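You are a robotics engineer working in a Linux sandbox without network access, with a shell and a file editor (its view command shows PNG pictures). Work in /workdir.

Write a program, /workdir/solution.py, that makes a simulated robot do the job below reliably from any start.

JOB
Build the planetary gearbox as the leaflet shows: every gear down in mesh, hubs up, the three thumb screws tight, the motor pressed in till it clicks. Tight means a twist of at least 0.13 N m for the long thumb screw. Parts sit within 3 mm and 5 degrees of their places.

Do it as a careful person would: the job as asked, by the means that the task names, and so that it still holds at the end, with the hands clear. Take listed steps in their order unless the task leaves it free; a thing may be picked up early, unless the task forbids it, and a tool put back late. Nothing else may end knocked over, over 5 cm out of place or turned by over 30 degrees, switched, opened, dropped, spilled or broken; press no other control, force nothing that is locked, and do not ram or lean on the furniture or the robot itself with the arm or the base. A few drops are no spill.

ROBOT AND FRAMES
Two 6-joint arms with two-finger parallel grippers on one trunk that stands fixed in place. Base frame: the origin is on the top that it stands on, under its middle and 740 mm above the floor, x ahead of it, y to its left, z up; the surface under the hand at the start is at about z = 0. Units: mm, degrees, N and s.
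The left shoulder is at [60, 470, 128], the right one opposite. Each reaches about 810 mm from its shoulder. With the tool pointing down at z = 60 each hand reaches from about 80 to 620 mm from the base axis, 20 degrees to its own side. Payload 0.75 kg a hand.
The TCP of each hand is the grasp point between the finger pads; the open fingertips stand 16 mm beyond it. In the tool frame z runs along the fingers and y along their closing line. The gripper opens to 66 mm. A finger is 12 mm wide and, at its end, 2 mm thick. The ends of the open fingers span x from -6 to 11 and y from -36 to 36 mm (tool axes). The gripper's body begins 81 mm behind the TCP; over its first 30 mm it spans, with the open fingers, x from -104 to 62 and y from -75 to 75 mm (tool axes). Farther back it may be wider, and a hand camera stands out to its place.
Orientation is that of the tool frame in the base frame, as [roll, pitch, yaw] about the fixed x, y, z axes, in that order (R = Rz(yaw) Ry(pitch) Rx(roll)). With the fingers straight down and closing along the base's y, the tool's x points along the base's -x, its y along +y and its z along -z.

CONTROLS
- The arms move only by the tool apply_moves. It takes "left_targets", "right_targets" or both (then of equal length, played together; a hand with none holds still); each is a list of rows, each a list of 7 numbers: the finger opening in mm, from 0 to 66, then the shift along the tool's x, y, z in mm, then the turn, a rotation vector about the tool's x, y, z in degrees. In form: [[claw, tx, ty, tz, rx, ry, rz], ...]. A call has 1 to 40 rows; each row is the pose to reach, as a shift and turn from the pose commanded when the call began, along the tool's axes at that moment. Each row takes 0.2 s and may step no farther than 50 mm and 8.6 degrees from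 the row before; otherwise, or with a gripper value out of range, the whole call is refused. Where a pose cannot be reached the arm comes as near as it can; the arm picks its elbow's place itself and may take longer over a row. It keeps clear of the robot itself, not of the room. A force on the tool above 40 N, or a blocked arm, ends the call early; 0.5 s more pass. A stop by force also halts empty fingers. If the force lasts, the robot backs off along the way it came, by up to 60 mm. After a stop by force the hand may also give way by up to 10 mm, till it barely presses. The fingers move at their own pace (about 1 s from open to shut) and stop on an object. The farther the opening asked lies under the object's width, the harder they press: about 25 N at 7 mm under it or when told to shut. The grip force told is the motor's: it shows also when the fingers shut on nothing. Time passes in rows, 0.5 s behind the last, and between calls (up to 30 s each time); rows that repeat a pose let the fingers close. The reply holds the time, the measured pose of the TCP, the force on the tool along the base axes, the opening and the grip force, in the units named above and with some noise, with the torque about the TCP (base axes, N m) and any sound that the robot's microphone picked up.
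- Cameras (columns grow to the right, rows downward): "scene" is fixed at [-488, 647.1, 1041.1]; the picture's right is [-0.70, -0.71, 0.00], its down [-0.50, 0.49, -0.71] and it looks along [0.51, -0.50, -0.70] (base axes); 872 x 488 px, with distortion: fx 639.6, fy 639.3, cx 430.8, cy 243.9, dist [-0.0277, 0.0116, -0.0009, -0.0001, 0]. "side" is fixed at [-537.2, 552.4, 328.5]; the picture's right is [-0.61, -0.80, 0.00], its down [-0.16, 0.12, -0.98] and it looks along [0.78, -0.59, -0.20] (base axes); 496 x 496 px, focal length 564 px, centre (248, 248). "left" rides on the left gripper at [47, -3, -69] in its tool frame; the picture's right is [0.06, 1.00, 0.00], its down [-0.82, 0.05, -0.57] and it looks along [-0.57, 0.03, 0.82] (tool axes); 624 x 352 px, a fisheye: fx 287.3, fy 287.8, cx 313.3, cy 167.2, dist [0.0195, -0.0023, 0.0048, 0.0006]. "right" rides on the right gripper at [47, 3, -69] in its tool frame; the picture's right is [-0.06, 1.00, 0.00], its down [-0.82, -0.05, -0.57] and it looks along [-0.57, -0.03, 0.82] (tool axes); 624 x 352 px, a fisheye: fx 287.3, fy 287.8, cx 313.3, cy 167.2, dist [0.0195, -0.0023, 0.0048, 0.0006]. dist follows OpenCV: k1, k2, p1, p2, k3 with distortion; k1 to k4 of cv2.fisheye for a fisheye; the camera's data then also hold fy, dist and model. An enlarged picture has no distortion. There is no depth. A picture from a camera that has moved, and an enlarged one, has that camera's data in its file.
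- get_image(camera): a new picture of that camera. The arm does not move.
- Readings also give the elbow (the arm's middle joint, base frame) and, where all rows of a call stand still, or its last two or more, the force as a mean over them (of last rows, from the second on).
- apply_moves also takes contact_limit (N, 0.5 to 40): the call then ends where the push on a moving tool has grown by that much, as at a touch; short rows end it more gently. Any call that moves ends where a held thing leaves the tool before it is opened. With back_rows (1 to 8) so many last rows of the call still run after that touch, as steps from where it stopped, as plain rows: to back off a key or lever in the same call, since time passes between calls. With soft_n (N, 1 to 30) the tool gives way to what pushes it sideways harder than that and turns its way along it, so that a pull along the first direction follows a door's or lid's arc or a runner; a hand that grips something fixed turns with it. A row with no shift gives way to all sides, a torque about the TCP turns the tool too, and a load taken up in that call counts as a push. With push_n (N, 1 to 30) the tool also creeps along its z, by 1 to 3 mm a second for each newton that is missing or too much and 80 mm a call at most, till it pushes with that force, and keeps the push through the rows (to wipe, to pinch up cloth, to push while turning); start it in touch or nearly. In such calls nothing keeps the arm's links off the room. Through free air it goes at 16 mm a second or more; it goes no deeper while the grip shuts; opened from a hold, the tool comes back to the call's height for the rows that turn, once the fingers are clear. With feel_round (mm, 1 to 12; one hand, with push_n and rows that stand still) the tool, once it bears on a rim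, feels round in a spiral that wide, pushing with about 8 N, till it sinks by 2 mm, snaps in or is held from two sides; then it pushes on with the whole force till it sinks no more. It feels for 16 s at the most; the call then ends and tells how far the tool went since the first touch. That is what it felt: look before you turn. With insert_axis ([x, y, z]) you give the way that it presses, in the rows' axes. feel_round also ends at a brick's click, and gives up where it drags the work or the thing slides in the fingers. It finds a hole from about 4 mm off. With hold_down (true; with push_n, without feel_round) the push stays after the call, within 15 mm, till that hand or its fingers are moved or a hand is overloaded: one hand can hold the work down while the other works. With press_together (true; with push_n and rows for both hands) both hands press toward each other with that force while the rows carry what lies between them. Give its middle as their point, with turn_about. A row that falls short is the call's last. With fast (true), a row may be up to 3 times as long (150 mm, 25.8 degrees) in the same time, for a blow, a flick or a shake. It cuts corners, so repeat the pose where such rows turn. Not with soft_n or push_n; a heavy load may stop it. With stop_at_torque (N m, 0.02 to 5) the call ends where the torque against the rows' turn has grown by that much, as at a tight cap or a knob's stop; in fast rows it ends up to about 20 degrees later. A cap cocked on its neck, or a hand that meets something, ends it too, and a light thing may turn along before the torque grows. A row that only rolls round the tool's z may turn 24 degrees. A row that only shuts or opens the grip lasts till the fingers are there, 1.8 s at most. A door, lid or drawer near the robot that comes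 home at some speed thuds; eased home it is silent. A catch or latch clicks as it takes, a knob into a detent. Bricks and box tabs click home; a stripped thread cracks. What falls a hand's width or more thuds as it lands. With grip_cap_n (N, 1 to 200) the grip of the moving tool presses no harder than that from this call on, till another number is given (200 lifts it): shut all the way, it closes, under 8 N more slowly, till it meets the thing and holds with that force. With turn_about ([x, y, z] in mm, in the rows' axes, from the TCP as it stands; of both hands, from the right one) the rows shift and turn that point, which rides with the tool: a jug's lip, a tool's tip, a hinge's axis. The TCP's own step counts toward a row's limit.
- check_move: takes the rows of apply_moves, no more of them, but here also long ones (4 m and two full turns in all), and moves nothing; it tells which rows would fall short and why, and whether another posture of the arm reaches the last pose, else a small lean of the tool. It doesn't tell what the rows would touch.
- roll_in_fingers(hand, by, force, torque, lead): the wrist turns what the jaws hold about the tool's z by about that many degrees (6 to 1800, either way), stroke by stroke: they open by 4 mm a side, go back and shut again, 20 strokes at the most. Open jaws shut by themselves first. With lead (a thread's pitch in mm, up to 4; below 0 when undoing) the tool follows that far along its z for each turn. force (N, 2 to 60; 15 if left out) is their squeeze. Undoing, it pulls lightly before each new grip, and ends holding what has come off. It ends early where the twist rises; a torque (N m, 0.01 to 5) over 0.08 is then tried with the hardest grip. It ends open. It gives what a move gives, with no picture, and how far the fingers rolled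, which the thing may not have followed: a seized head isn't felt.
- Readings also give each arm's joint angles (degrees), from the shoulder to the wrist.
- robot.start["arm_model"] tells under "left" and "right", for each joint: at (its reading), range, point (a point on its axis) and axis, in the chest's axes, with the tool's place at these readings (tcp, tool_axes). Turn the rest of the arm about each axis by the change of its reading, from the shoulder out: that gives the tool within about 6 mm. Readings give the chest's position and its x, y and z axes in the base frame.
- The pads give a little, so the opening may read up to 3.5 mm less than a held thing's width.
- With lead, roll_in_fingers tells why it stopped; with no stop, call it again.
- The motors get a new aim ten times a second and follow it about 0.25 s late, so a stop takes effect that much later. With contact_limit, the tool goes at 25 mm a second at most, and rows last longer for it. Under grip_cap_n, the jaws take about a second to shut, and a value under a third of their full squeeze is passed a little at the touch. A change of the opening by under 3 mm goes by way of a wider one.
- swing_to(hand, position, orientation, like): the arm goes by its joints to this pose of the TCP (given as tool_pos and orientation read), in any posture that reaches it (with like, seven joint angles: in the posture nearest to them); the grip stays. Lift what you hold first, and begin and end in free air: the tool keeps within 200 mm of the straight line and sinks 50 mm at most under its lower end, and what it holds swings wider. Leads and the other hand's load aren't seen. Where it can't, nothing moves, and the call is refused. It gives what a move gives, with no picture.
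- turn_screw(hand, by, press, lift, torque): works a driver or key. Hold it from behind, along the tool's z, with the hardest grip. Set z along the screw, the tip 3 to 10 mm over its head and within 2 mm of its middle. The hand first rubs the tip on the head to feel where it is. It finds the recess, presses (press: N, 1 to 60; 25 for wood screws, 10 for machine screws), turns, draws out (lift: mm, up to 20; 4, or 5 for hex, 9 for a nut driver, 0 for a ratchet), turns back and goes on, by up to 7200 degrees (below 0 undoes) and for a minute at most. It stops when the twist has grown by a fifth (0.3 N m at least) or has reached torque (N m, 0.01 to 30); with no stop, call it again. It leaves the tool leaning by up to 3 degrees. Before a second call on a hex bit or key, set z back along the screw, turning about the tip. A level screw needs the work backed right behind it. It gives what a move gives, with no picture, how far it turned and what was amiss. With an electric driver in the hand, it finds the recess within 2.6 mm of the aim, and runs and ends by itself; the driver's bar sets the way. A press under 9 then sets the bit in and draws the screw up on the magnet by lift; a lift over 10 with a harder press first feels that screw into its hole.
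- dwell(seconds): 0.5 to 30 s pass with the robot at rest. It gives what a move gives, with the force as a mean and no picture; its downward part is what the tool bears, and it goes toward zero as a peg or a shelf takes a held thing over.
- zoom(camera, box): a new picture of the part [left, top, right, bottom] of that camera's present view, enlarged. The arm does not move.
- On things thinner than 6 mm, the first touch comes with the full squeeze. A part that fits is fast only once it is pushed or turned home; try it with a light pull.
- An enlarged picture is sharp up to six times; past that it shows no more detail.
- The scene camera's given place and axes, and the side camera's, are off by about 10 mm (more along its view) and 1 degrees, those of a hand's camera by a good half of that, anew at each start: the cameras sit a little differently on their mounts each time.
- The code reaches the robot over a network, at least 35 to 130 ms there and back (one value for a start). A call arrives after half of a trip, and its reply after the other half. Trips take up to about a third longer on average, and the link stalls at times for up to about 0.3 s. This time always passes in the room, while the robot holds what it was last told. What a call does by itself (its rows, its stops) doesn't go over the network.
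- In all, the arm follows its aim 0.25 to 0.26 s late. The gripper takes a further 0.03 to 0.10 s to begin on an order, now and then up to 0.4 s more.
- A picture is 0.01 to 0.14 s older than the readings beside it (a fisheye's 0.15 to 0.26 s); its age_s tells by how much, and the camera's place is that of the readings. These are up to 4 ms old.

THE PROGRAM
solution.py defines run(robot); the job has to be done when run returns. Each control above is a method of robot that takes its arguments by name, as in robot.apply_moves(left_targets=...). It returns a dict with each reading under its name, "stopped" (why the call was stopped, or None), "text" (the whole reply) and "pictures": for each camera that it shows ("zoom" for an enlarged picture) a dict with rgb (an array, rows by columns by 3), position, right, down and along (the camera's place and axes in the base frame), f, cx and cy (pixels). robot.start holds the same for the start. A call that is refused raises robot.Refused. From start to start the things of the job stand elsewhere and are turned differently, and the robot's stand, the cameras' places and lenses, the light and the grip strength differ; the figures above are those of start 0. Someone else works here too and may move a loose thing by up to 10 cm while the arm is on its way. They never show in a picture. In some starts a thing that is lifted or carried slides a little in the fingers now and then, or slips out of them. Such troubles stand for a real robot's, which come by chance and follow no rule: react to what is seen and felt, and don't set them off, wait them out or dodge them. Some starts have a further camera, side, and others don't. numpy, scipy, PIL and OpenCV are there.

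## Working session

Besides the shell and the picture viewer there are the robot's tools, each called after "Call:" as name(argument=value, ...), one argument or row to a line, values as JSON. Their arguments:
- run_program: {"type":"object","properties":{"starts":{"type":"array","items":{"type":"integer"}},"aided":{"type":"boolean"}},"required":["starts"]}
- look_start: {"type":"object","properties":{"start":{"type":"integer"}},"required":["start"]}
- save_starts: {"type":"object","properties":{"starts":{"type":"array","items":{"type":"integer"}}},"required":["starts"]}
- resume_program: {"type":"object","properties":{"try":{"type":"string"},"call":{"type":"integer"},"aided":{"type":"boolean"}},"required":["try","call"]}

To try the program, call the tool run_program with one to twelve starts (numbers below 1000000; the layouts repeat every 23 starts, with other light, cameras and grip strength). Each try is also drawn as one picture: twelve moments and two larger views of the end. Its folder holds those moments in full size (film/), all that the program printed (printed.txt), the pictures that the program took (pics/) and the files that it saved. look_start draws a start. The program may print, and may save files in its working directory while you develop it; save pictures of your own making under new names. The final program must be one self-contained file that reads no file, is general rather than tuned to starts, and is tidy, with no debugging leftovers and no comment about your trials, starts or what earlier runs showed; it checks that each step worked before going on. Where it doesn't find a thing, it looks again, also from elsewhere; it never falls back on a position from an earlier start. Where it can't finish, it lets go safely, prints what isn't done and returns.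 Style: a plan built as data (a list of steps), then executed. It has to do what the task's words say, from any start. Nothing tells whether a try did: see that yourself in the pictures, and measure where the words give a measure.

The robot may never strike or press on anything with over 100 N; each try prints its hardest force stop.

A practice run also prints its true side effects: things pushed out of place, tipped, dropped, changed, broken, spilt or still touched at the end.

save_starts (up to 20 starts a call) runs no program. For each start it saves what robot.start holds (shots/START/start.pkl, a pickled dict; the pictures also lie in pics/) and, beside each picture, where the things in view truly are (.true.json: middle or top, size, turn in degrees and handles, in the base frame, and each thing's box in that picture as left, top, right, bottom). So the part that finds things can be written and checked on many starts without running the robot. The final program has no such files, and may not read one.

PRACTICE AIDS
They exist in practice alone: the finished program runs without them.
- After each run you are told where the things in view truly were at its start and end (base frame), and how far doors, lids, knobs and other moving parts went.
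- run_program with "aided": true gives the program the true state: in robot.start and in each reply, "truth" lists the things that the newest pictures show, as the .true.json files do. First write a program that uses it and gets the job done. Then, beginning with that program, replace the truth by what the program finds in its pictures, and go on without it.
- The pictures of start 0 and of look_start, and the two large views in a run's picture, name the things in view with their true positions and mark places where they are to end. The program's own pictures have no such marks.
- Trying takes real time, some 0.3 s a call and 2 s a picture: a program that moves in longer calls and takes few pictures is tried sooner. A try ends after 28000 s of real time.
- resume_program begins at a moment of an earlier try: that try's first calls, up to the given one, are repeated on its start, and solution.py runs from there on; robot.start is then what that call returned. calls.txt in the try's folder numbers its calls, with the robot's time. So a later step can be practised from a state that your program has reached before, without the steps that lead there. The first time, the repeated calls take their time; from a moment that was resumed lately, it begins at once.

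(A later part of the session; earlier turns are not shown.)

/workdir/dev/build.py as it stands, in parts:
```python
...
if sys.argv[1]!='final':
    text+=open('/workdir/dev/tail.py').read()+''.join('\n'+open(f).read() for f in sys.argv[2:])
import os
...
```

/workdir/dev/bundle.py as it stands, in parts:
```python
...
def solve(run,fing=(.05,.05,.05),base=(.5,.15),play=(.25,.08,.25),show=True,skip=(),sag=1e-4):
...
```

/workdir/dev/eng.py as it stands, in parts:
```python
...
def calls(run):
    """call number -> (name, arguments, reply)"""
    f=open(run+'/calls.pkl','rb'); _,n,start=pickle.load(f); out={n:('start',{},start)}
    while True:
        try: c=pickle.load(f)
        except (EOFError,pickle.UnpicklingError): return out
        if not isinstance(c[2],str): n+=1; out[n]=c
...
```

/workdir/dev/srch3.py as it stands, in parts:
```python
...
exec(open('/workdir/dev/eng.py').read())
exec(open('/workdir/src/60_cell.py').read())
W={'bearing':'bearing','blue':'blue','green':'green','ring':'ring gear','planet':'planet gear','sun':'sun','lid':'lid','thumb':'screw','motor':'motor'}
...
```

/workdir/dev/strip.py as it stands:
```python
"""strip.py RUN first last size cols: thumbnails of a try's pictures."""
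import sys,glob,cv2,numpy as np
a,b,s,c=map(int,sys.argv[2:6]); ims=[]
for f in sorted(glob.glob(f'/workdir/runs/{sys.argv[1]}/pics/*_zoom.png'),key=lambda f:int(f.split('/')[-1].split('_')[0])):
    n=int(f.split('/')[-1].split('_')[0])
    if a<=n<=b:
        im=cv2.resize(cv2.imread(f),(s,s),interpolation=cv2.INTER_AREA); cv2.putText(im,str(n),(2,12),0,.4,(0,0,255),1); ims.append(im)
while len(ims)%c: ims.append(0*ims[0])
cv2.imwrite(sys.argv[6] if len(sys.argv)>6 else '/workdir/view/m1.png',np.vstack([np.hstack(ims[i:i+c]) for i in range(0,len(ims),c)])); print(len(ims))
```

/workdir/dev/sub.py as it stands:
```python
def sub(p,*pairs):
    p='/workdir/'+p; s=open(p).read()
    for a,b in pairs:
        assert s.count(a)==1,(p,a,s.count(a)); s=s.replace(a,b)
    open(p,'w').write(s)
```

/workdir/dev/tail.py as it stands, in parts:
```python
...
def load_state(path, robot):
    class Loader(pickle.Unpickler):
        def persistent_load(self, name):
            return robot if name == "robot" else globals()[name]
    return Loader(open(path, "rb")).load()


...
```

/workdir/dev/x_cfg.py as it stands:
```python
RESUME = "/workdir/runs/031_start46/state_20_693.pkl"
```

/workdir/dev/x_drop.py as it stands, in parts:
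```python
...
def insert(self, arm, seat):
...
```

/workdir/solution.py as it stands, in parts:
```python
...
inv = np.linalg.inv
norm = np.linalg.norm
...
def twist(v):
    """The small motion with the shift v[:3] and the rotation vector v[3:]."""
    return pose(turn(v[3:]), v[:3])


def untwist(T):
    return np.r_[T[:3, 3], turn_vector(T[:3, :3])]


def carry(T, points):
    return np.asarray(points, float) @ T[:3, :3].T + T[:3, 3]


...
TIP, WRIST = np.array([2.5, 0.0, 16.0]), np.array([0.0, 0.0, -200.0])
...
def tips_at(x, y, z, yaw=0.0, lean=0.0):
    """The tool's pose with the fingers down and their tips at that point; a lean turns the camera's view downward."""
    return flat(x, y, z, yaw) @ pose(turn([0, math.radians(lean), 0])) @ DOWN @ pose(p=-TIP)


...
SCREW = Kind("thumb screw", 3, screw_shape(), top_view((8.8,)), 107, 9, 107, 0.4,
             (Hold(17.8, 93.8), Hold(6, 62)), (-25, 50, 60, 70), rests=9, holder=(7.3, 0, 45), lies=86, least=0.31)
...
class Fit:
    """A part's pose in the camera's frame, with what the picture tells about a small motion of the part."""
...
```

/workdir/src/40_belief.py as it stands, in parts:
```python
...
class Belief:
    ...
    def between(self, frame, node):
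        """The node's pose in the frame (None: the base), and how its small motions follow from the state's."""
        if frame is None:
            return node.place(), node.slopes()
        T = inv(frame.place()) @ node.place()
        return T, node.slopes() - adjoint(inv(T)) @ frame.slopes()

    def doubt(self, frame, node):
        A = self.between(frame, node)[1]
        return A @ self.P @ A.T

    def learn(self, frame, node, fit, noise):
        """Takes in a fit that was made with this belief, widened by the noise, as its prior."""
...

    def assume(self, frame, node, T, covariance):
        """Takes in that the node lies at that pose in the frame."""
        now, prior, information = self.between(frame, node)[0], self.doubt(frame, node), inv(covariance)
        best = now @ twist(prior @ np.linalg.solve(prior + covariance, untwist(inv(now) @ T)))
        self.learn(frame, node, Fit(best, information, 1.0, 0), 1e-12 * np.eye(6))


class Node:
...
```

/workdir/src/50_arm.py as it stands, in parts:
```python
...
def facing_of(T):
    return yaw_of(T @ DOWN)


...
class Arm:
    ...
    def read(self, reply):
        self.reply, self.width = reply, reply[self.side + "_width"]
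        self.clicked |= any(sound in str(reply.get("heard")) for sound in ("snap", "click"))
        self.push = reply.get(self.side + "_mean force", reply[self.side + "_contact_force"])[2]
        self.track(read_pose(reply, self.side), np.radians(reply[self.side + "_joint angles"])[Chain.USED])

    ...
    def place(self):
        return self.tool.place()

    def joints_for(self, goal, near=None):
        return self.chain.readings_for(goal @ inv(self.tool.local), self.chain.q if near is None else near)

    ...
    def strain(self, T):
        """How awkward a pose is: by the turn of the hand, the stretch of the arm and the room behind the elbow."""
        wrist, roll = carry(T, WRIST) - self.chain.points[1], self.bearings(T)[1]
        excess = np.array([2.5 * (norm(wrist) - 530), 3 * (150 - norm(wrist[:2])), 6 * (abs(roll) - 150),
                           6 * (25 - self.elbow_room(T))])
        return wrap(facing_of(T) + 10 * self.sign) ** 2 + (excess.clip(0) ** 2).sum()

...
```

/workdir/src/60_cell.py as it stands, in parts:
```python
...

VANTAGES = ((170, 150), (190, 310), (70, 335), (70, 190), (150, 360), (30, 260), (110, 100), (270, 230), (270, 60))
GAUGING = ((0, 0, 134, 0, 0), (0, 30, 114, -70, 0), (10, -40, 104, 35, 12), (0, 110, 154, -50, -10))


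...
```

View /workdir/view/m1.png

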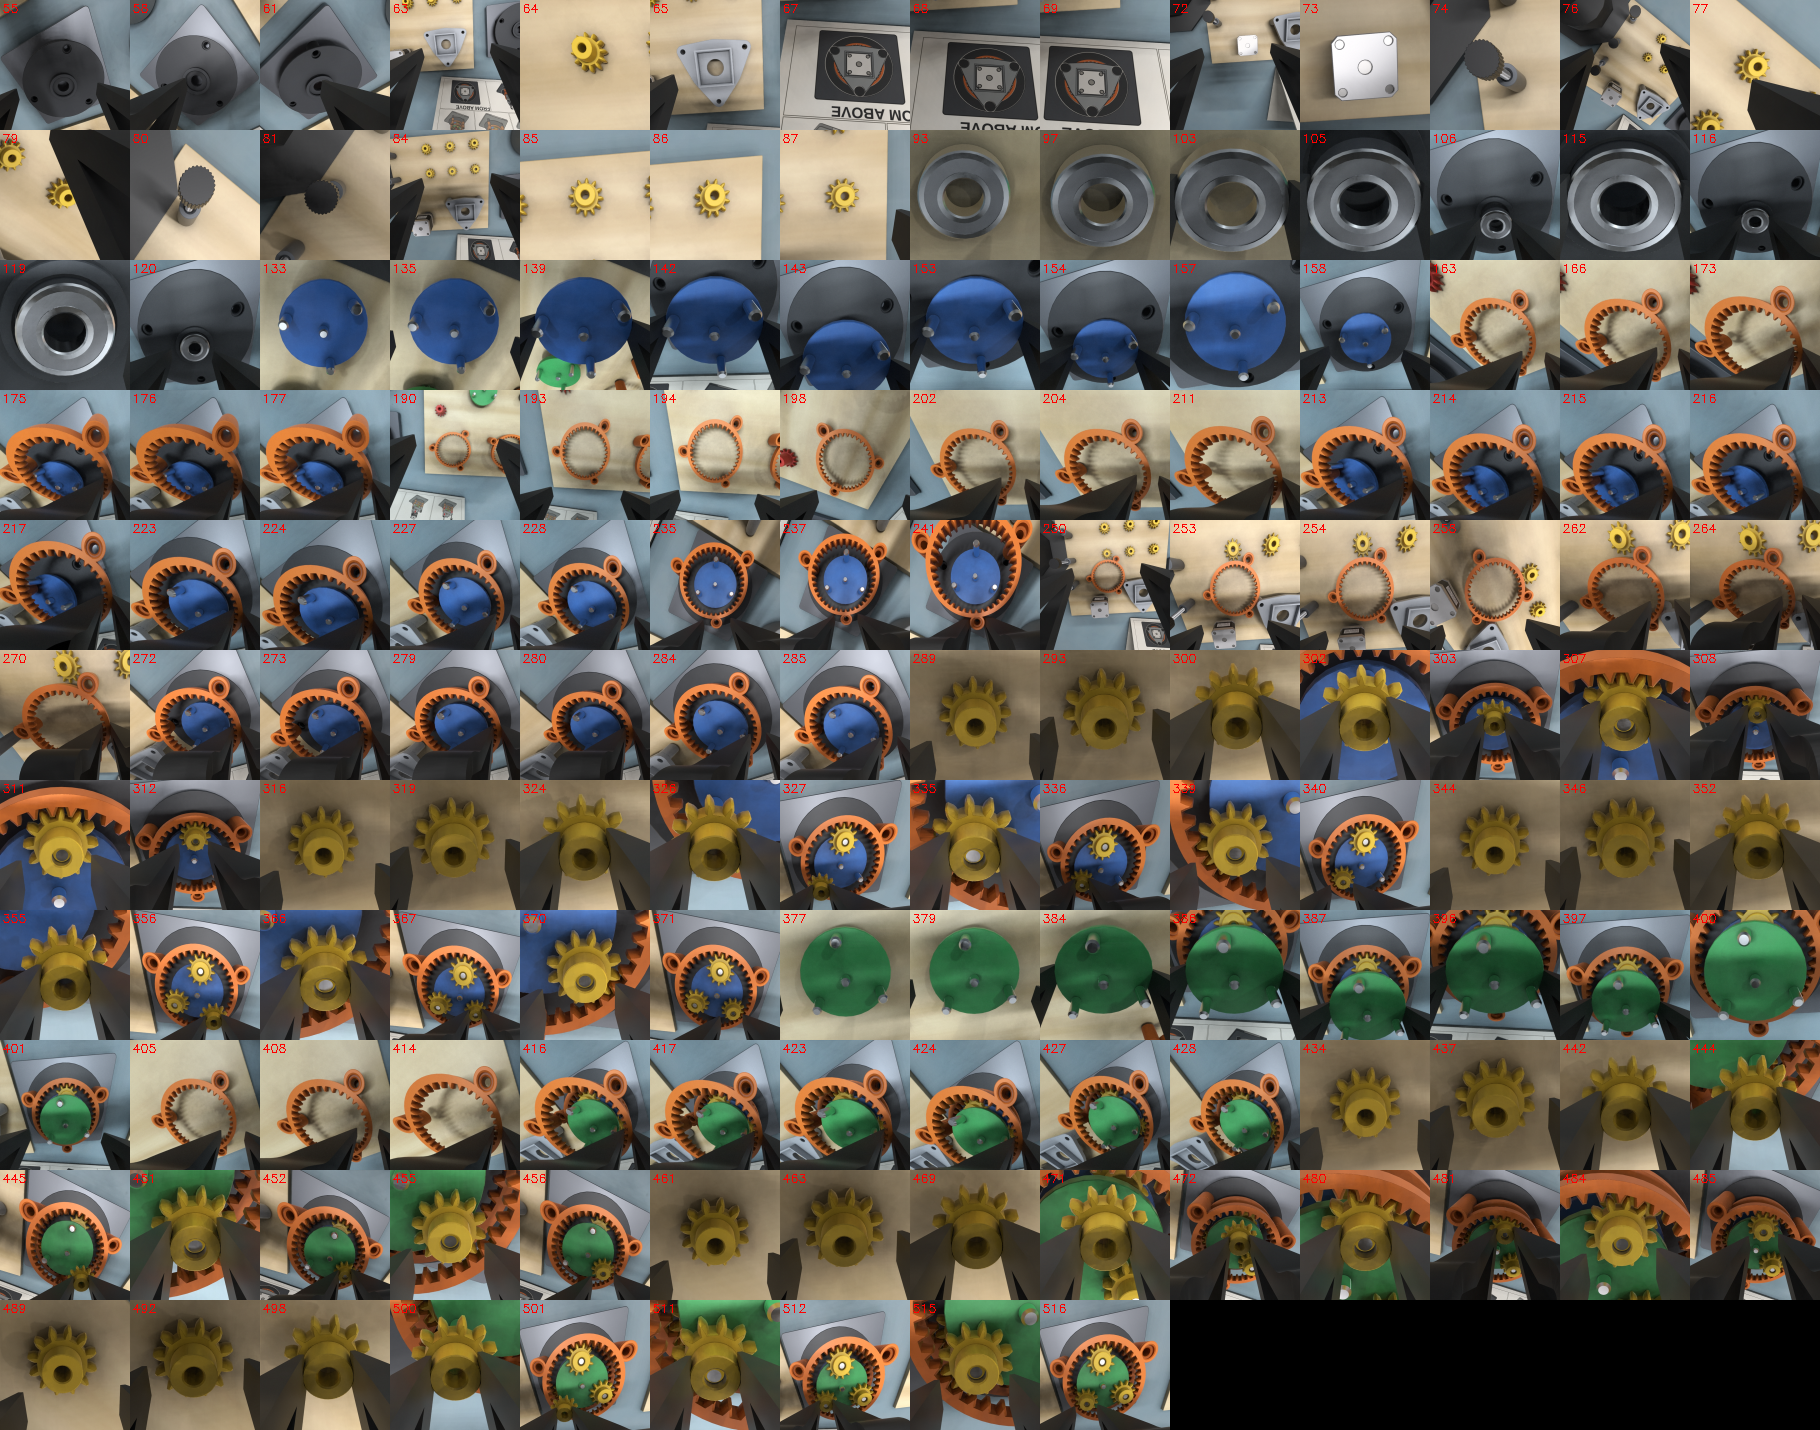

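View /workdir/view/m2.png

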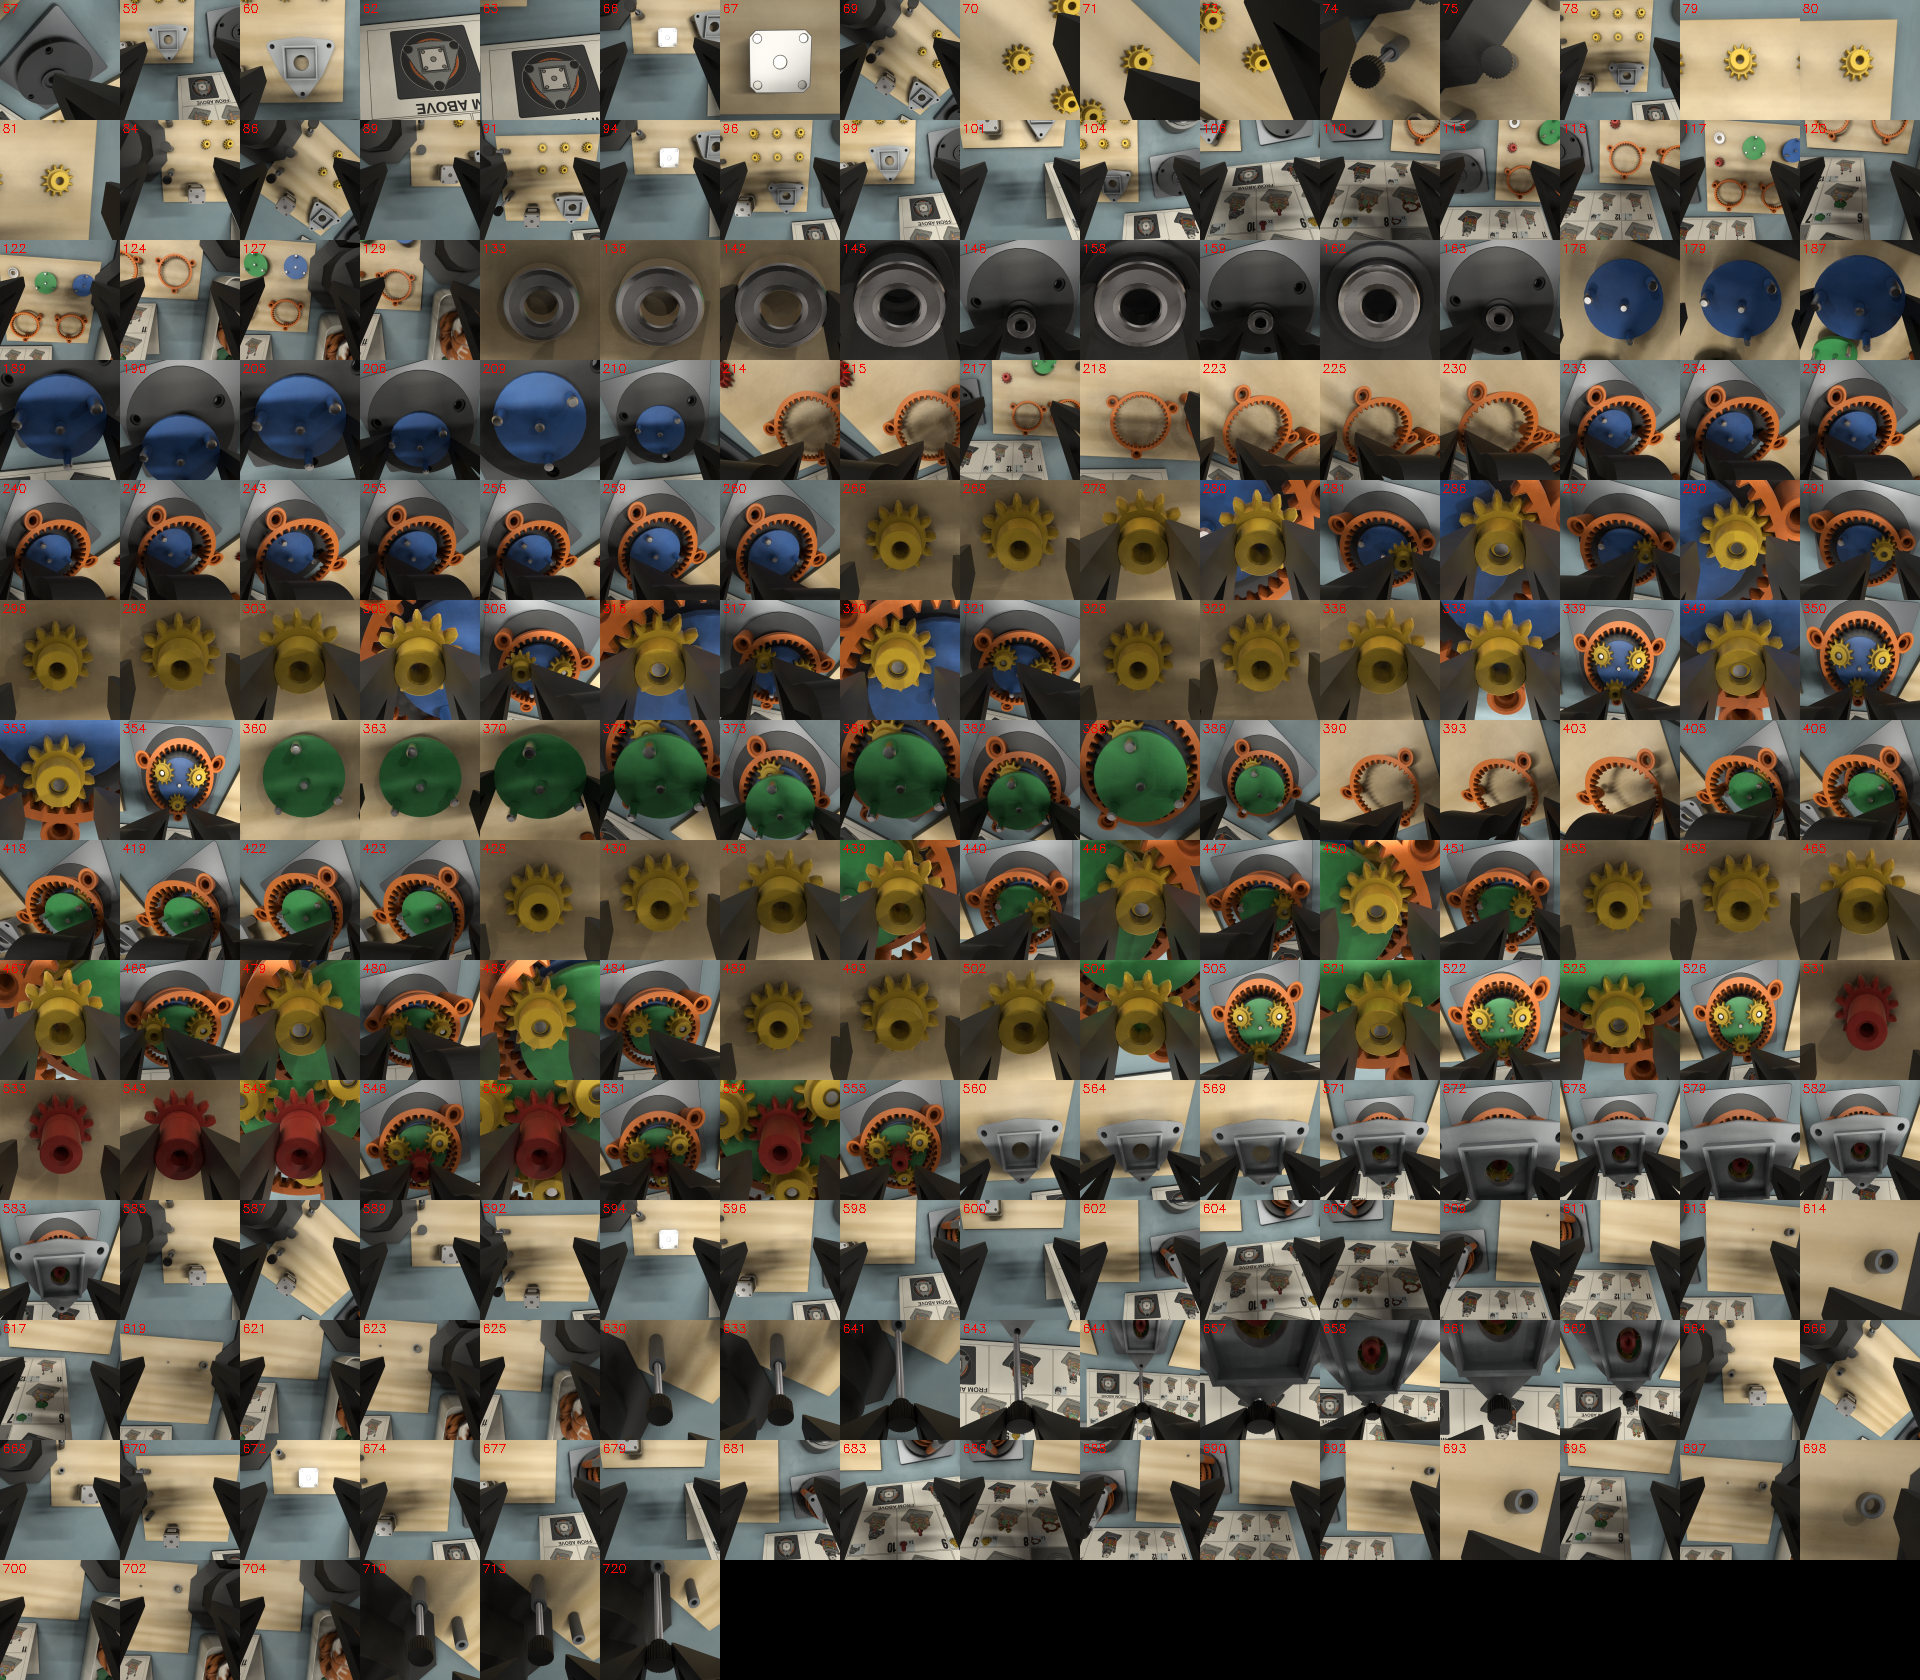

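```bash
cd /workdir; python3 dev/strip.py 033_start68 720 800 150 12 view/m1.png; python3 dev/strip.py 033_start68 84 92 480 4 view/m2.png; python3 dev/strip.py 033_start67 173 228 310 6 view/m3.png; for s in 57 58 59 60 61 62 63 64 65 66 67 68; do echo -n "$s: "; python3 - <<EOF
import glob,json
fs=sorted(glob.glob('/workdir/runs/033_start$s/pics/*_zoom.json'),key=lambda f:int(f.split('/')[-1].split('_')[0]))
print([int(f.split('/')[-1].split('_')[0]) for f in fs if abs(json.load(open(f)).get('f',0)-503)<6])
EOF
done
```

```text
24
4
24
57: [15, 23, 28, 37, 41, 46, 53, 64, 70, 74, 81, 178, 316, 364]
58: [12, 15, 28, 38, 43, 46, 63, 74, 80, 84]
59: [15, 28, 38, 42, 46, 64, 72, 76, 85]
60: [15, 28, 35, 40, 44, 62, 70, 76, 82, 87, 175, 311, 448, 470, 507, 508]
61: [15, 17, 28, 36, 40, 45, 53, 64, 71, 75, 82, 118, 588]
62: [14, 27, 34, 39, 44, 62, 70, 74, 80, 401, 500, 748]
63: [14, 27, 35, 39, 44, 64, 70, 74, 81, 183, 316, 317]
64: [14, 27, 35, 39, 44, 62, 71, 75, 81, 166, 478, 479]
65: [14, 16, 27, 34, 38, 43, 51, 62, 67, 71, 79, 85, 87, 90, 94, 97, 99, 102, 104, 107, 109, 113, 115, 118, 120, 122, 125, 127, 129, 132, 378, 579, 584, 667]
66: [15, 28, 36, 39, 45, 64, 71, 75, 82, 221, 313, 497, 498, 500, 632]
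67: [14, 27, 35, 39, 44, 63, 72, 76, 84, 190, 250, 371, 387, 456]
68: [14, 22, 27, 33, 37, 41, 59, 66, 69, 78, 84, 86, 89, 91, 94, 96, 99, 101, 104, 106, 110, 113, 115, 117, 120, 122, 124, 127, 129, 217, 259, 423, 447, 551, 585, 587, 589, 592, 594, 596, 598, 600, 602, 604, 607, 609, 611, 613, 617, 619, 621, 623, 625, 664, 666, 668, 670, 672, 674, 677, 679, 681, 683, 686, 688, 690, 692, 695, 697, 700, 702, 704, 748]
```

View /workdir/view/m1.png

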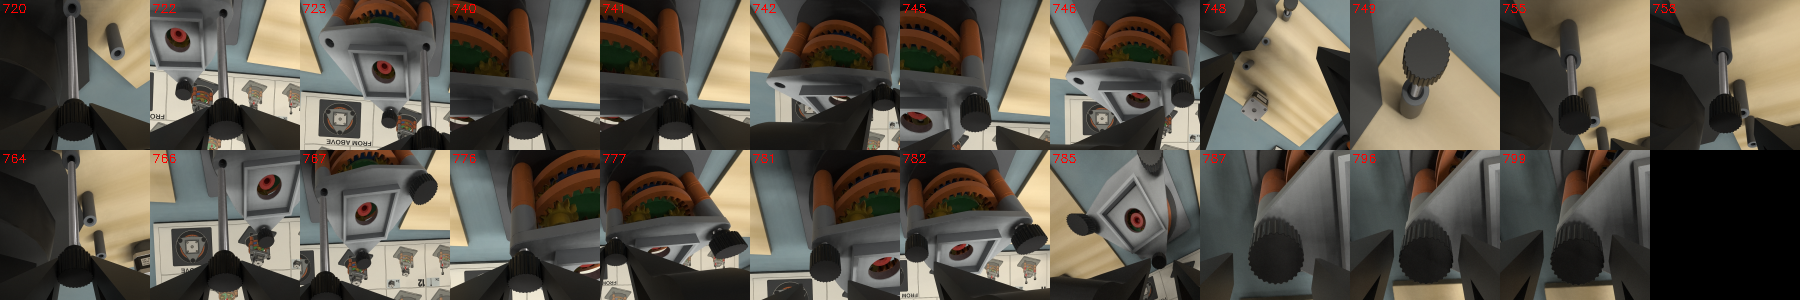

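View /workdir/view/m2.png

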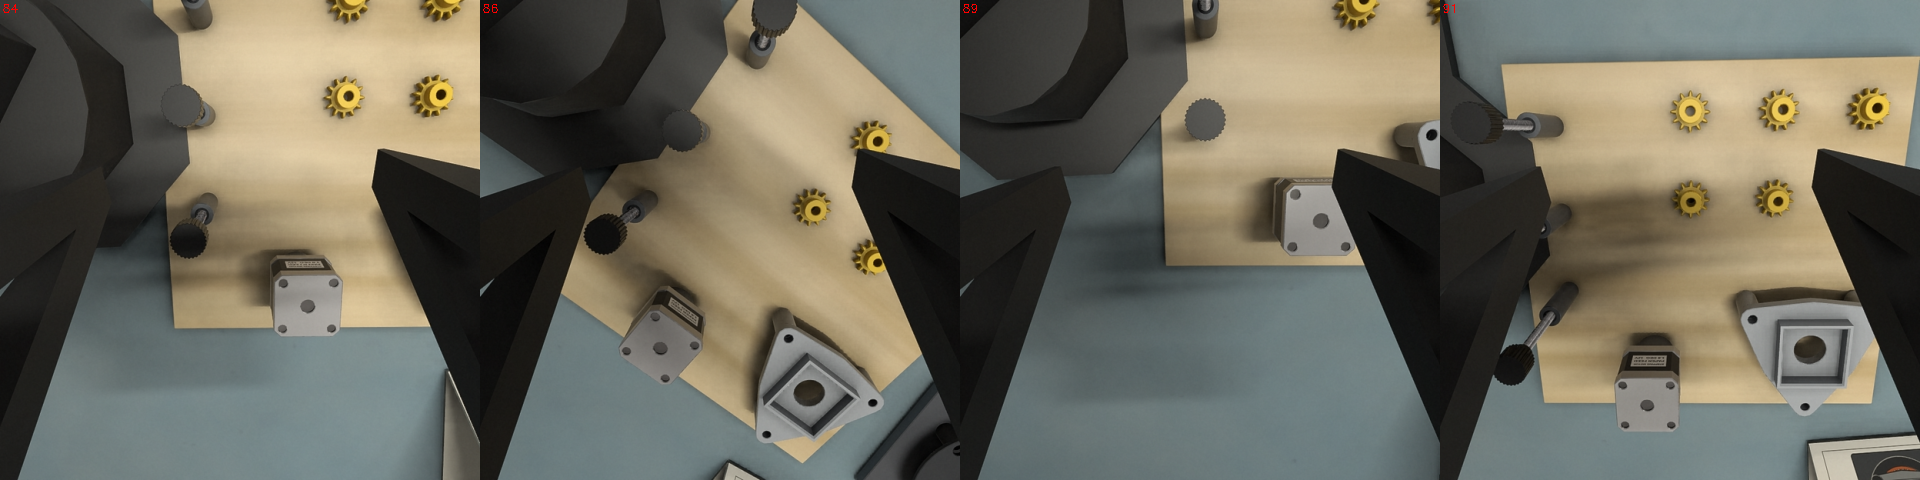

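View /workdir/view/m3.png

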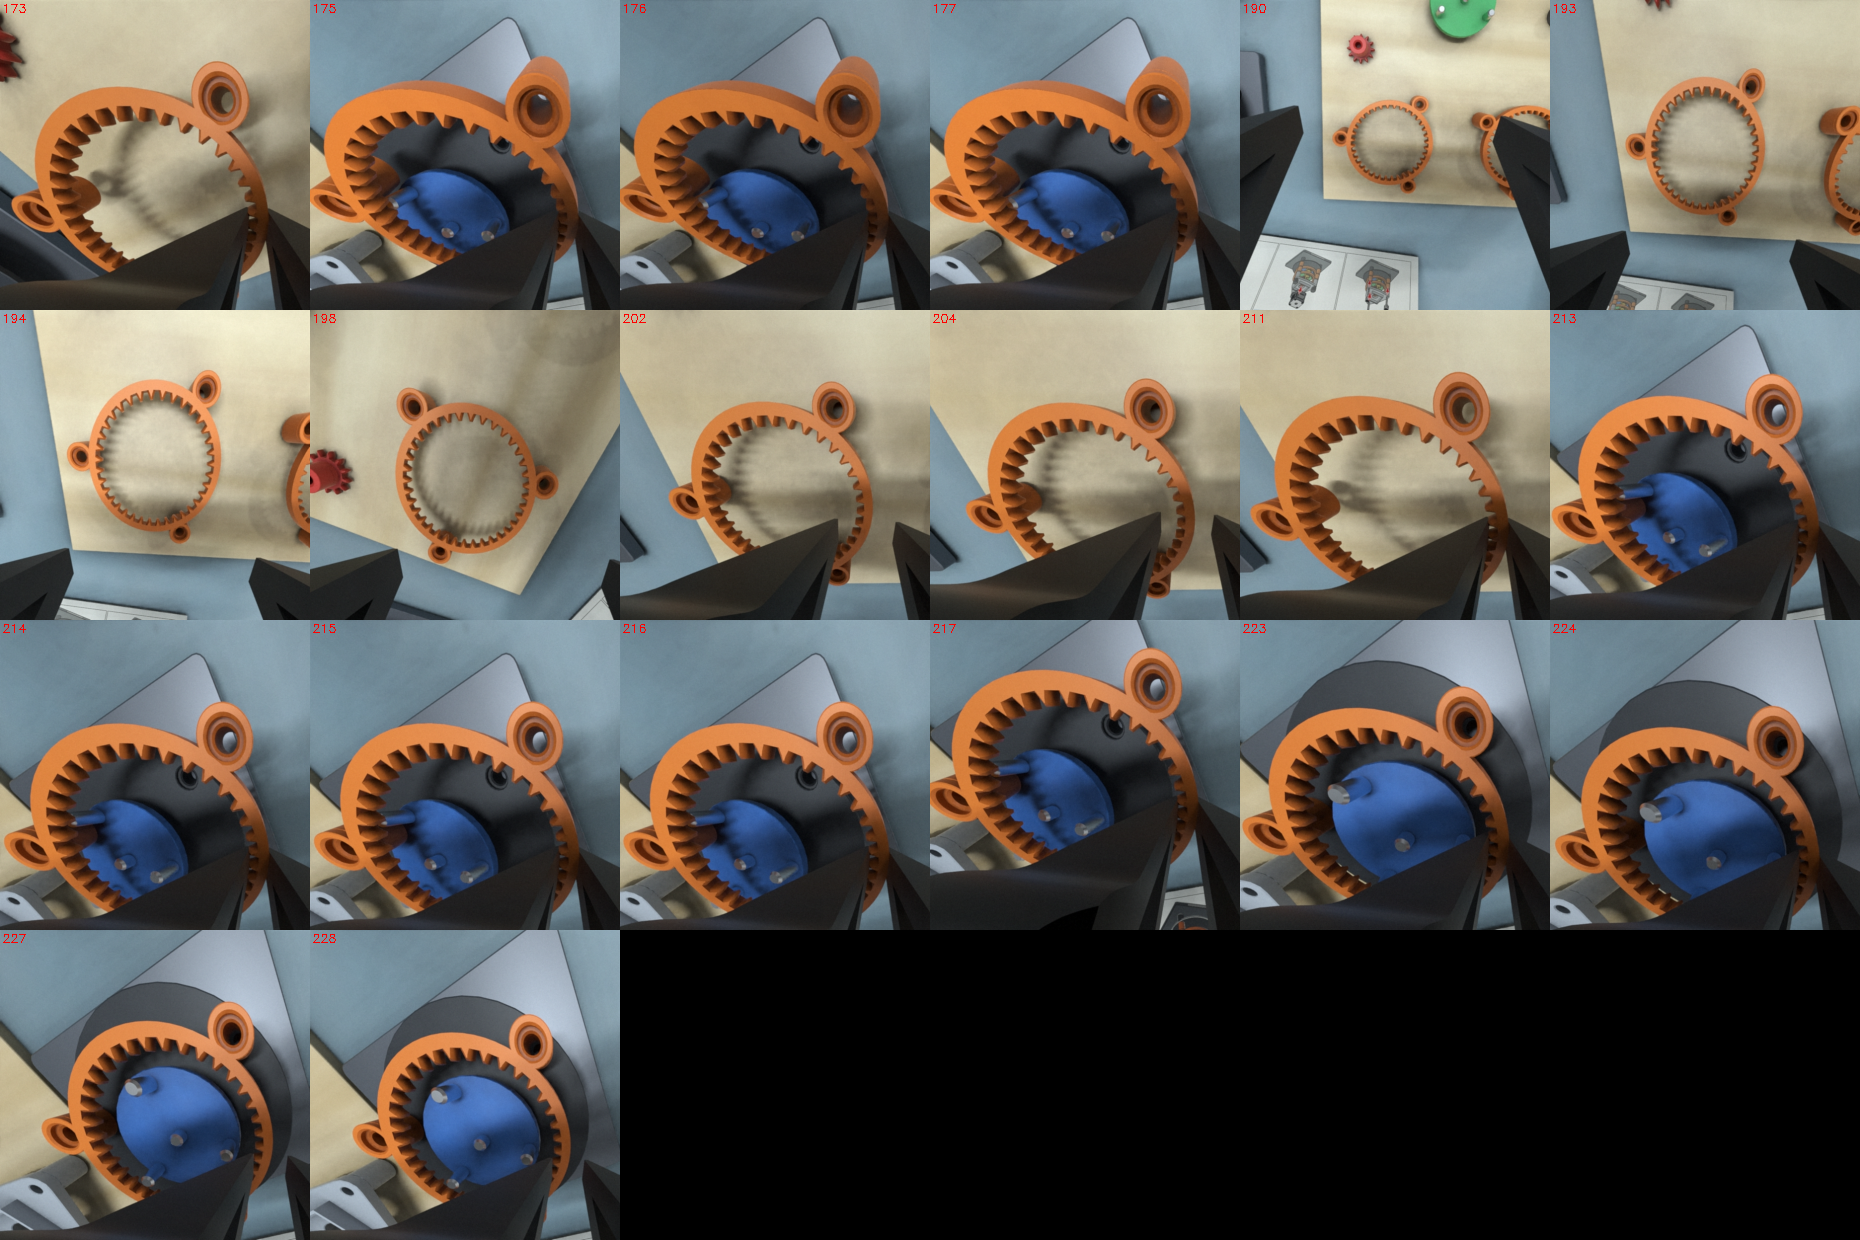

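```bash
cd /workdir; for r in runs/03[01]_start*; do echo -n "$(basename $r | cut -c10-):$(ls $r | grep state_01 | sed 's/state_01_//;s/.pkl//') "; done; echo; grep -n "def strain" -A12 src/50_arm.py; grep -n "def reaches" -A14 src/50_arm.py;  grep -n "def follow" -A26 src/50_arm.py; cat > dev/vant.py <<'EOF'
import sys,types,os,glob,numpy as np
src='/workdir/runs/031_start53/solution.py'
mod=types.ModuleType('solution'); sys.modules['solution']=mod; exec(compile(open(src).read(),src,'exec'),mod.__dict__)
cell,_,_=mod.load_state(glob.glob('/workdir/runs/031_start53/state_01_*')[0],None)
globals().update({k:v for k,v in mod.__dict__.items() if not k.startswith('__')})
arm=cell.arms['right']; print([p.place()[:3,3].round() for p in cell.loose if p.kind is SCREW], arm.chain.points[:2])
for x,y in ((70,335),(55,335),(40,335),(40,320),(30,320),(25,330),(20,310),(10,300),(30,260),(0,260),(0,300)):
    T=min((tips_at(x,-y,195,yaw*arm.sign,20) for yaw in (0,-40,-80)),key=arm.strain)
    C=T@arm.camera.local; out=[]
    for s in ((8,-351),(21,-348),(15,-356)):
        h=np.r_[s,116]; p=carry(inv(C),h); g=C[:3,3]+(h-C[:3,3])*(C[2,3]-9)/(C[2,3]-116)
        out.append(f"{(p[:2]/p[2]).round(2)} ground {g[:2].round()}")
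    print((x,y),'facing',round(facing_of(T)),'strain',round(arm.strain(T)**.5),'wrist',round(norm((carry(T,WRIST)-arm.chain.points[1])[:2])),np.degrees(arm.joints_for(T)).round(),*out)
EOF
python3 dev/vant.py; python3 -c "
import pickle; s=pickle.load(open('/workdir/runs/031_start53/calls.pkl','rb'))[2]; print(s['arm_model']['right']['range'])"
```

```text
33:68 34:65 35:69 36:65 37:68 38:67 39:65 40:68 41:78 42:65 43:81 44:80 45:76 46:72 47:68 48:71 49:66 50:68 51:65 52:65 53:65 54:64 55:65 56:68 
234:    def strain(self, T):
235-        """How awkward a pose is: by the turn of the hand, the stretch of the arm and the room behind the elbow."""
236-        wrist, roll = carry(T, WRIST) - self.chain.points[1], self.bearings(T)[1]
237-        excess = np.array([2.5 * (norm(wrist) - 530), 3 * (150 - norm(wrist[:2])), 6 * (abs(roll) - 150),
238-                           6 * (25 - self.elbow_room(T))])
239-        return wrap(facing_of(T) + 10 * self.sign) ** 2 + (excess.clip(0) ** 2).sum()
240-
241-    def elbow_room(self, T):
242-        """How much farther the elbow may swing outward at that pose of the tool."""
243-        wrist = carry(T, WRIST) - self.chain.points[1]
244-        rise = math.atan2(wrist[2], norm(wrist[:2])) + math.acos(min(1.0, norm(wrist) / (2 * self.LINK)))
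245-        return self.ELBOW_ROOM[self.side] - self.sign * self.LINK * math.cos(rise) * wrist[1] / norm(wrist[:2])
246-
247:    def reaches(self, goals, opening):
248-        """Whether the arm can go through these poses and a little farther without meeting its limits or the robot."""
249-        inward = min((axis[:2] - goals[-1][:2, 3] for axis in (np.zeros(3), self.chain.points[0])), key=norm)
250-        q, commands = self.joints_for(self.halfway(self.place(), goals[0])), []
251-        for goal in [*goals, flat(*6 * inward / norm(inward), -8) @ goals[-1]]:
252-            q = self.joints_for(goal, q)
253-            leeway = np.ptp(self.chain.limits, axis=1) / 2 - np.abs(q - self.chain.limits.mean(1))
254-            if leeway.min() < 0.1 or q[4] < 0.35 or self.elbow_room(goal) < 3:
255-                return False
256-            commands.append(self.chain.forward(q)[0])
257-        return not any("fall short" in key for key in self.ask("check_move", **self.rows(commands, opening)))
258-
259-    def picture(self, points, margin=1.1):
260-        """An enlarged picture that holds these points of the base frame."""
261-        seen = carry(inv(self.camera.place()), points)
125:    def follow(self, goals, rest=0):
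126-        """Takes the tool through these true poses."""
127-        if min(map(self.elbow_room, goals)) < min(0.0, self.elbow_room(self.place())):
128-            raise Trouble(f"the {self.side} elbow would come too near the wall")
129-        q, commands = self.chain.q, []
130-        for goal in goals:
131-            q, before = self.joints_for(goal, q), q
132-            self.heading = np.where(np.abs(q - before) > math.radians(0.02), np.sign(q - before), self.heading)
133-            commands.append(self.chain.forward(q + self.lead(q))[0])
134-        self.send(commands + commands[-1:] * rest)
135-
136-    def move(self, goal, rest=0, step=25.0):
137-        self.follow(between(self.place(), goal, step), rest)
138-
139-    def swing(self, goal):
140-        """Goes there by the joints, which also tells anew what the motors aim at."""
141-        self.heading, self.bias = np.zeros(6), np.zeros(6)
142-        q = np.clip(self.joints_for(goal), *(self.chain.limits + (0.08, -0.08)).T)
143-        aim = self.chain.forward(q + self.lead(q))[0]
144-        angles = Rotation.from_matrix(aim[:3, :3]).as_euler("xyz", degrees=True)
145-        self.read(self.ask("swing_to", hand=self.side, position=aim[:3, 3].tolist(), orientation=angles.tolist(),
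146-                           like=np.degrees(np.insert(q, 2, 0)).tolist()))
147-        self.command, self.pinned = aim, True
148-        if self.reply["stopped"]:
149-            self.halted()
150-            raise Trouble(f"the {self.side} arm did not get through: {self.reply['stopped']}")
151-
[array([ 138., -344.,   10.]), array([  77., -345.,   11.]), array([  13., -341.,   10.])] [[  59.9 -469.8   80.1]
 [  59.9 -469.8  128.1]]
(70, 335) facing 40 strain 30 wrist 196 [ 69. -31. 125.  12. 102.  30.] [ 0.16 -0.6 ] ground [ -24. -360.] [ 0.13 -0.51] ground [  -3. -355.] [ 0.11 -0.58] ground [ -12. -368.]
(55, 335) facing 40 strain 32 wrist 191 [ 73. -32. 125.  14. 102.  34.] [ 0.1  -0.51] ground [ -15. -360.] [ 0.07 -0.43] ground [   6. -355.] [ 0.05 -0.49] ground [  -3. -368.]
(40, 335) facing 40 strain 54 wrist 188 [ 77. -33. 126.  15. 101.  39.] [ 0.05 -0.43] ground [  -5. -360.] [ 0.01 -0.35] ground [  16. -355.] [-0.   -0.41] ground [   6. -368.]
(40, 320) facing 40 strain 30 wrist 202 [ 78. -30. 124.  15. 100.  39.] [-0.03 -0.49] ground [  -5. -369.] [-0.06 -0.41] ground [  16. -364.] [-0.08 -0.47] ground [   6. -377.]
(30, 320) facing 40 strain 30 wrist 201 [ 81. -30. 124.  16. 100.  42.] [-0.06 -0.44] ground [   1. -369.] [-0.1  -0.36] ground [  22. -364.] [-0.11 -0.42] ground [  12. -377.]
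(25, 330) facing 40 strain 50 wrist 190 [ 82. -33. 126.  16. 100.  44.] [-0.03 -0.37] ground [   4. -363.] [-0.06 -0.3 ] ground [  25. -358.] [-0.08 -0.36] ground [  15. -371.]
(20, 310) facing 40 strain 30 wrist 210 [ 84. -29. 123.  17.  98.  45.] [-0.15 -0.42] ground [   7. -375.] [-0.18 -0.35] ground [  28. -370.] [-0.2  -0.41] ground [  18. -383.]
(10, 300) facing 40 strain 30 wrist 219 [ 87. -27. 122.  17.  97.  48.] [-0.23 -0.41] ground [  13. -381.] [-0.26 -0.33] ground [  34. -376.] [-0.28 -0.39] ground [  24. -389.]
(30, 260) facing 0 strain 10 wrist 215 [ 77. -28. 122.  22.  88.  76.] [-0.53 -0.31] ground [  -0. -410.] [-0.5  -0.24] ground [  21. -405.] [-0.55 -0.27] ground [  11. -418.]
(0, 260) facing 0 strain 10 wrist 210 [ 85. -28. 123.  22.  86.  84.] [-0.5  -0.14] ground [  18. -410.] [-0.47 -0.07] ground [  39. -405.] [-0.52 -0.1 ] ground [  29. -418.]
(0, 300) facing 40 strain 30 wrist 219 [ 90. -27. 122.  18.  96.  50.] [-0.27 -0.36] ground [  19. -381.] [-0.29 -0.28] ground [  40. -376.] [-0.31 -0.34] ground [  30. -389.]
[[-175.0, 175.0], [-104.0, 70.0], [0.0, 0.0], [2.0, 178.0], [-175.0, 175.0], [-105.0, 126.0], [-175.0, 175.0]]
```

```bash
cd /workdir; cp solution.py /tmp/solution_033.py; python3 - <<'EOF'
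import sys; sys.path.insert(0,'/workdir/dev')
from sub import sub
sub('src/40_belief.py',('''
    def assume(self, frame, node, T, covariance):
        """Takes in that the node lies at that pose in the frame."""
        now, prior, information = self.between(frame, node)[0], self.doubt(frame, node), inv(covariance)
        best = now @ twist(prior @ np.linalg.solve(prior + covariance, untwist(inv(now) @ T)))
        self.learn(frame, node, Fit(best, information, 1.0, 0), 1e-12 * np.eye(6))
''',''))
sub('src/60_cell.py',('''VANTAGES = ((170, 150), (190, 310), (70, 335), (70, 190), (150, 360), (30, 260), (110, 100), (270, 230), (270, 60))
''','''VANTAGES = ((170, 150), (190, 310), (70, 335), (70, 190),
            (42, 326), (150, 360), (30, 260), (110, 100), (270, 230), (270, 60))
'''))
EOF
echo 'LAST = 1' > dev/x_cfg.py; python3 dev/build.py dev dev/x_cfg.py dev/x_drop.py dev/x_steps.py
```

```text
/workdir/solution.py 2289 lines
```

Call:
run_program(
  starts=[68,65],
)

```text
start 68: the program ran to its end; ended at 141 s after 66 calls; force stops 0; side effects: none; picture: runs/034_start68/film.png
truly, at the start (base frame, mm): gearbox stand middle [164.0, 1.0, 20.0], turned -83.0 degrees; wide ball bearing middle [25.0, 140.0, 13.0], turned -90.0 degrees; blue planet carrier middle [45.0, 330.0, 33.0], turned -90.0 degrees; green planet carrier middle [45.0, 230.0, 29.0], turned -90.0 degrees; orange ring gear middle [180.0, 308.0, 23.0], turned -90.0 degrees; yellow planet gear middle [70.0, -138.0, 18.0], turned -93.0 degrees; yellow planet gear middle [67.0, -198.0, 18.0], turned -86.0 degrees; yellow planet gear middle [64.0, -258.0, 18.0], turned -79.0 degrees; orange ring gear middle [180.0, 172.0, 23.0], turned -90.0 degrees; yellow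 planet gear middle [10.0, -135.0, 18.0], turned -93.0 degrees; yellow planet gear middle [7.0, -195.0, 18.0], turned -86.0 degrees; yellow planet gear middle [4.0, -255.0, 18.0], turned -79.0 degrees; red sun gear middle [87.0, 140.0, 24.0], turned -90.0 degrees; grey gearbox lid middle [182.0, -179.0, 32.0], turned -93.0 degrees; long thumb screw middle [132.0, -357.0, 63.0], turned -93.0 degrees; long thumb screw middle [70.0, -354.0, 63.0], turned -93.0 degrees
truly, at the end (base frame, mm): gearbox stand middle [164.0, 1.0, 20.0], turned -83.0 degrees; wide ball bearing middle [25.0, 140.0, 13.0], turned -90.0 degrees; blue planet carrier middle [45.0, 330.0, 33.0], turned -90.0 degrees; green planet carrier middle [45.0, 230.0, 29.0], turned -90.0 degrees; orange ring gear middle [180.0, 308.0, 23.0], turned -90.0 degrees; yellow planet gear middle [70.0, -138.0, 18.0], turned -93.0 degrees; yellow planet gear middle [67.0, -198.0, 18.0], turned -86.0 degrees; yellow planet gear middle [64.0, -258.0, 18.0], turned -79.0 degrees; orange ring gear middle [180.0, 172.0, 23.0], turned -90.0 degrees; yellow planet gear middle [10.0, -135.0, 18.0], turned -93.0 degrees; yellow planet gear middle [7.0, -195.0, 18.0], turned -86.0 degrees; yellow planet gear middle [4.0, -255.0, 18.0], turned -79.0 degrees; red sun gear middle [87.0, 140.0, 24.0], turned -90.0 degrees; grey gearbox lid middle [182.0, -179.0, 32.0], turned -93.0 degrees; long thumb screw middle [132.0, -357.0, 63.0], turned -93.0 degrees; long thumb screw middle [70.0, -354.0, 63.0], turned -93.0 degrees
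The gearbox is built.
cpu 46

start 65: the program ran to its end; ended at 162 s after 79 calls; force stops 0; side effects: none; picture: runs/034_start65/film.png
truly, at the start (base frame, mm): gearbox stand middle [148.0, -2.0, 20.0], turned -97.0 degrees; wide ball bearing middle [25.0, 140.0, 13.0], turned -90.0 degrees; blue planet carrier middle [45.0, 330.0, 33.0], turned -90.0 degrees; green planet carrier middle [45.0, 230.0, 29.0], turned -90.0 degrees; orange ring gear middle [180.0, 308.0, 23.0], turned -90.0 degrees; yellow planet gear middle [74.0, -201.0, 18.0], turned -86.0 degrees; yellow planet gear middle [72.0, -261.0, 18.0], turned -79.0 degrees; orange ring gear middle [180.0, 172.0, 23.0], turned -90.0 degrees; yellow planet gear middle [17.0, -138.0, 18.0], turned -93.0 degrees; yellow planet gear middle [14.0, -198.0, 18.0], turned -86.0 degrees; yellow planet gear middle [12.0, -258.0, 18.0], turned -79.0 degrees; red sun gear middle [87.0, 140.0, 24.0], turned -90.0 degrees; grey gearbox lid middle [189.0, -183.0, 32.0], turned -93.0 degrees; long thumb screw middle [139.0, -360.0, 63.0], turned -93.0 degrees; long thumb screw middle [77.0, -357.0, 63.0], turned -93.0 degrees; long thumb screw middle [15.0, -354.0, 63.0], turned -93.0 degrees
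truly, at the end (base frame, mm): gearbox stand middle [148.0, -2.0, 20.0], turned -97.0 degrees; wide ball bearing middle [25.0, 140.0, 13.0], turned -90.0 degrees; blue planet carrier middle [45.0, 330.0, 33.0], turned -90.0 degrees; green planet carrier middle [45.0, 230.0, 29.0], turned -90.0 degrees; orange ring gear middle [180.0, 308.0, 23.0], turned -90.0 degrees; yellow planet gear middle [77.0, -141.0, 18.0], turned -93.0 degrees; yellow planet gear middle [74.0, -201.0, 18.0], turned -86.0 degrees; yellow planet gear middle [72.0, -261.0, 18.0], turned -79.0 degrees; orange ring gear middle [180.0, 172.0, 23.0], turned -90.0 degrees; yellow planet gear middle [17.0, -138.0, 18.0], turned -93.0 degrees; yellow planet gear middle [14.0, -198.0, 18.0], turned -86.0 degrees; yellow planet gear middle [12.0, -258.0, 18.0], turned -79.0 degrees; red sun gear middle [87.0, 140.0, 24.0], turned -90.0 degrees; grey gearbox lid middle [189.0, -183.0, 32.0], turned -93.0 degrees; long thumb screw middle [139.0, -360.0, 63.0], turned -93.0 degrees; long thumb screw middle [77.0, -357.0, 63.0], turned -93.0 degrees
The gearbox is built.
cpu 51
```

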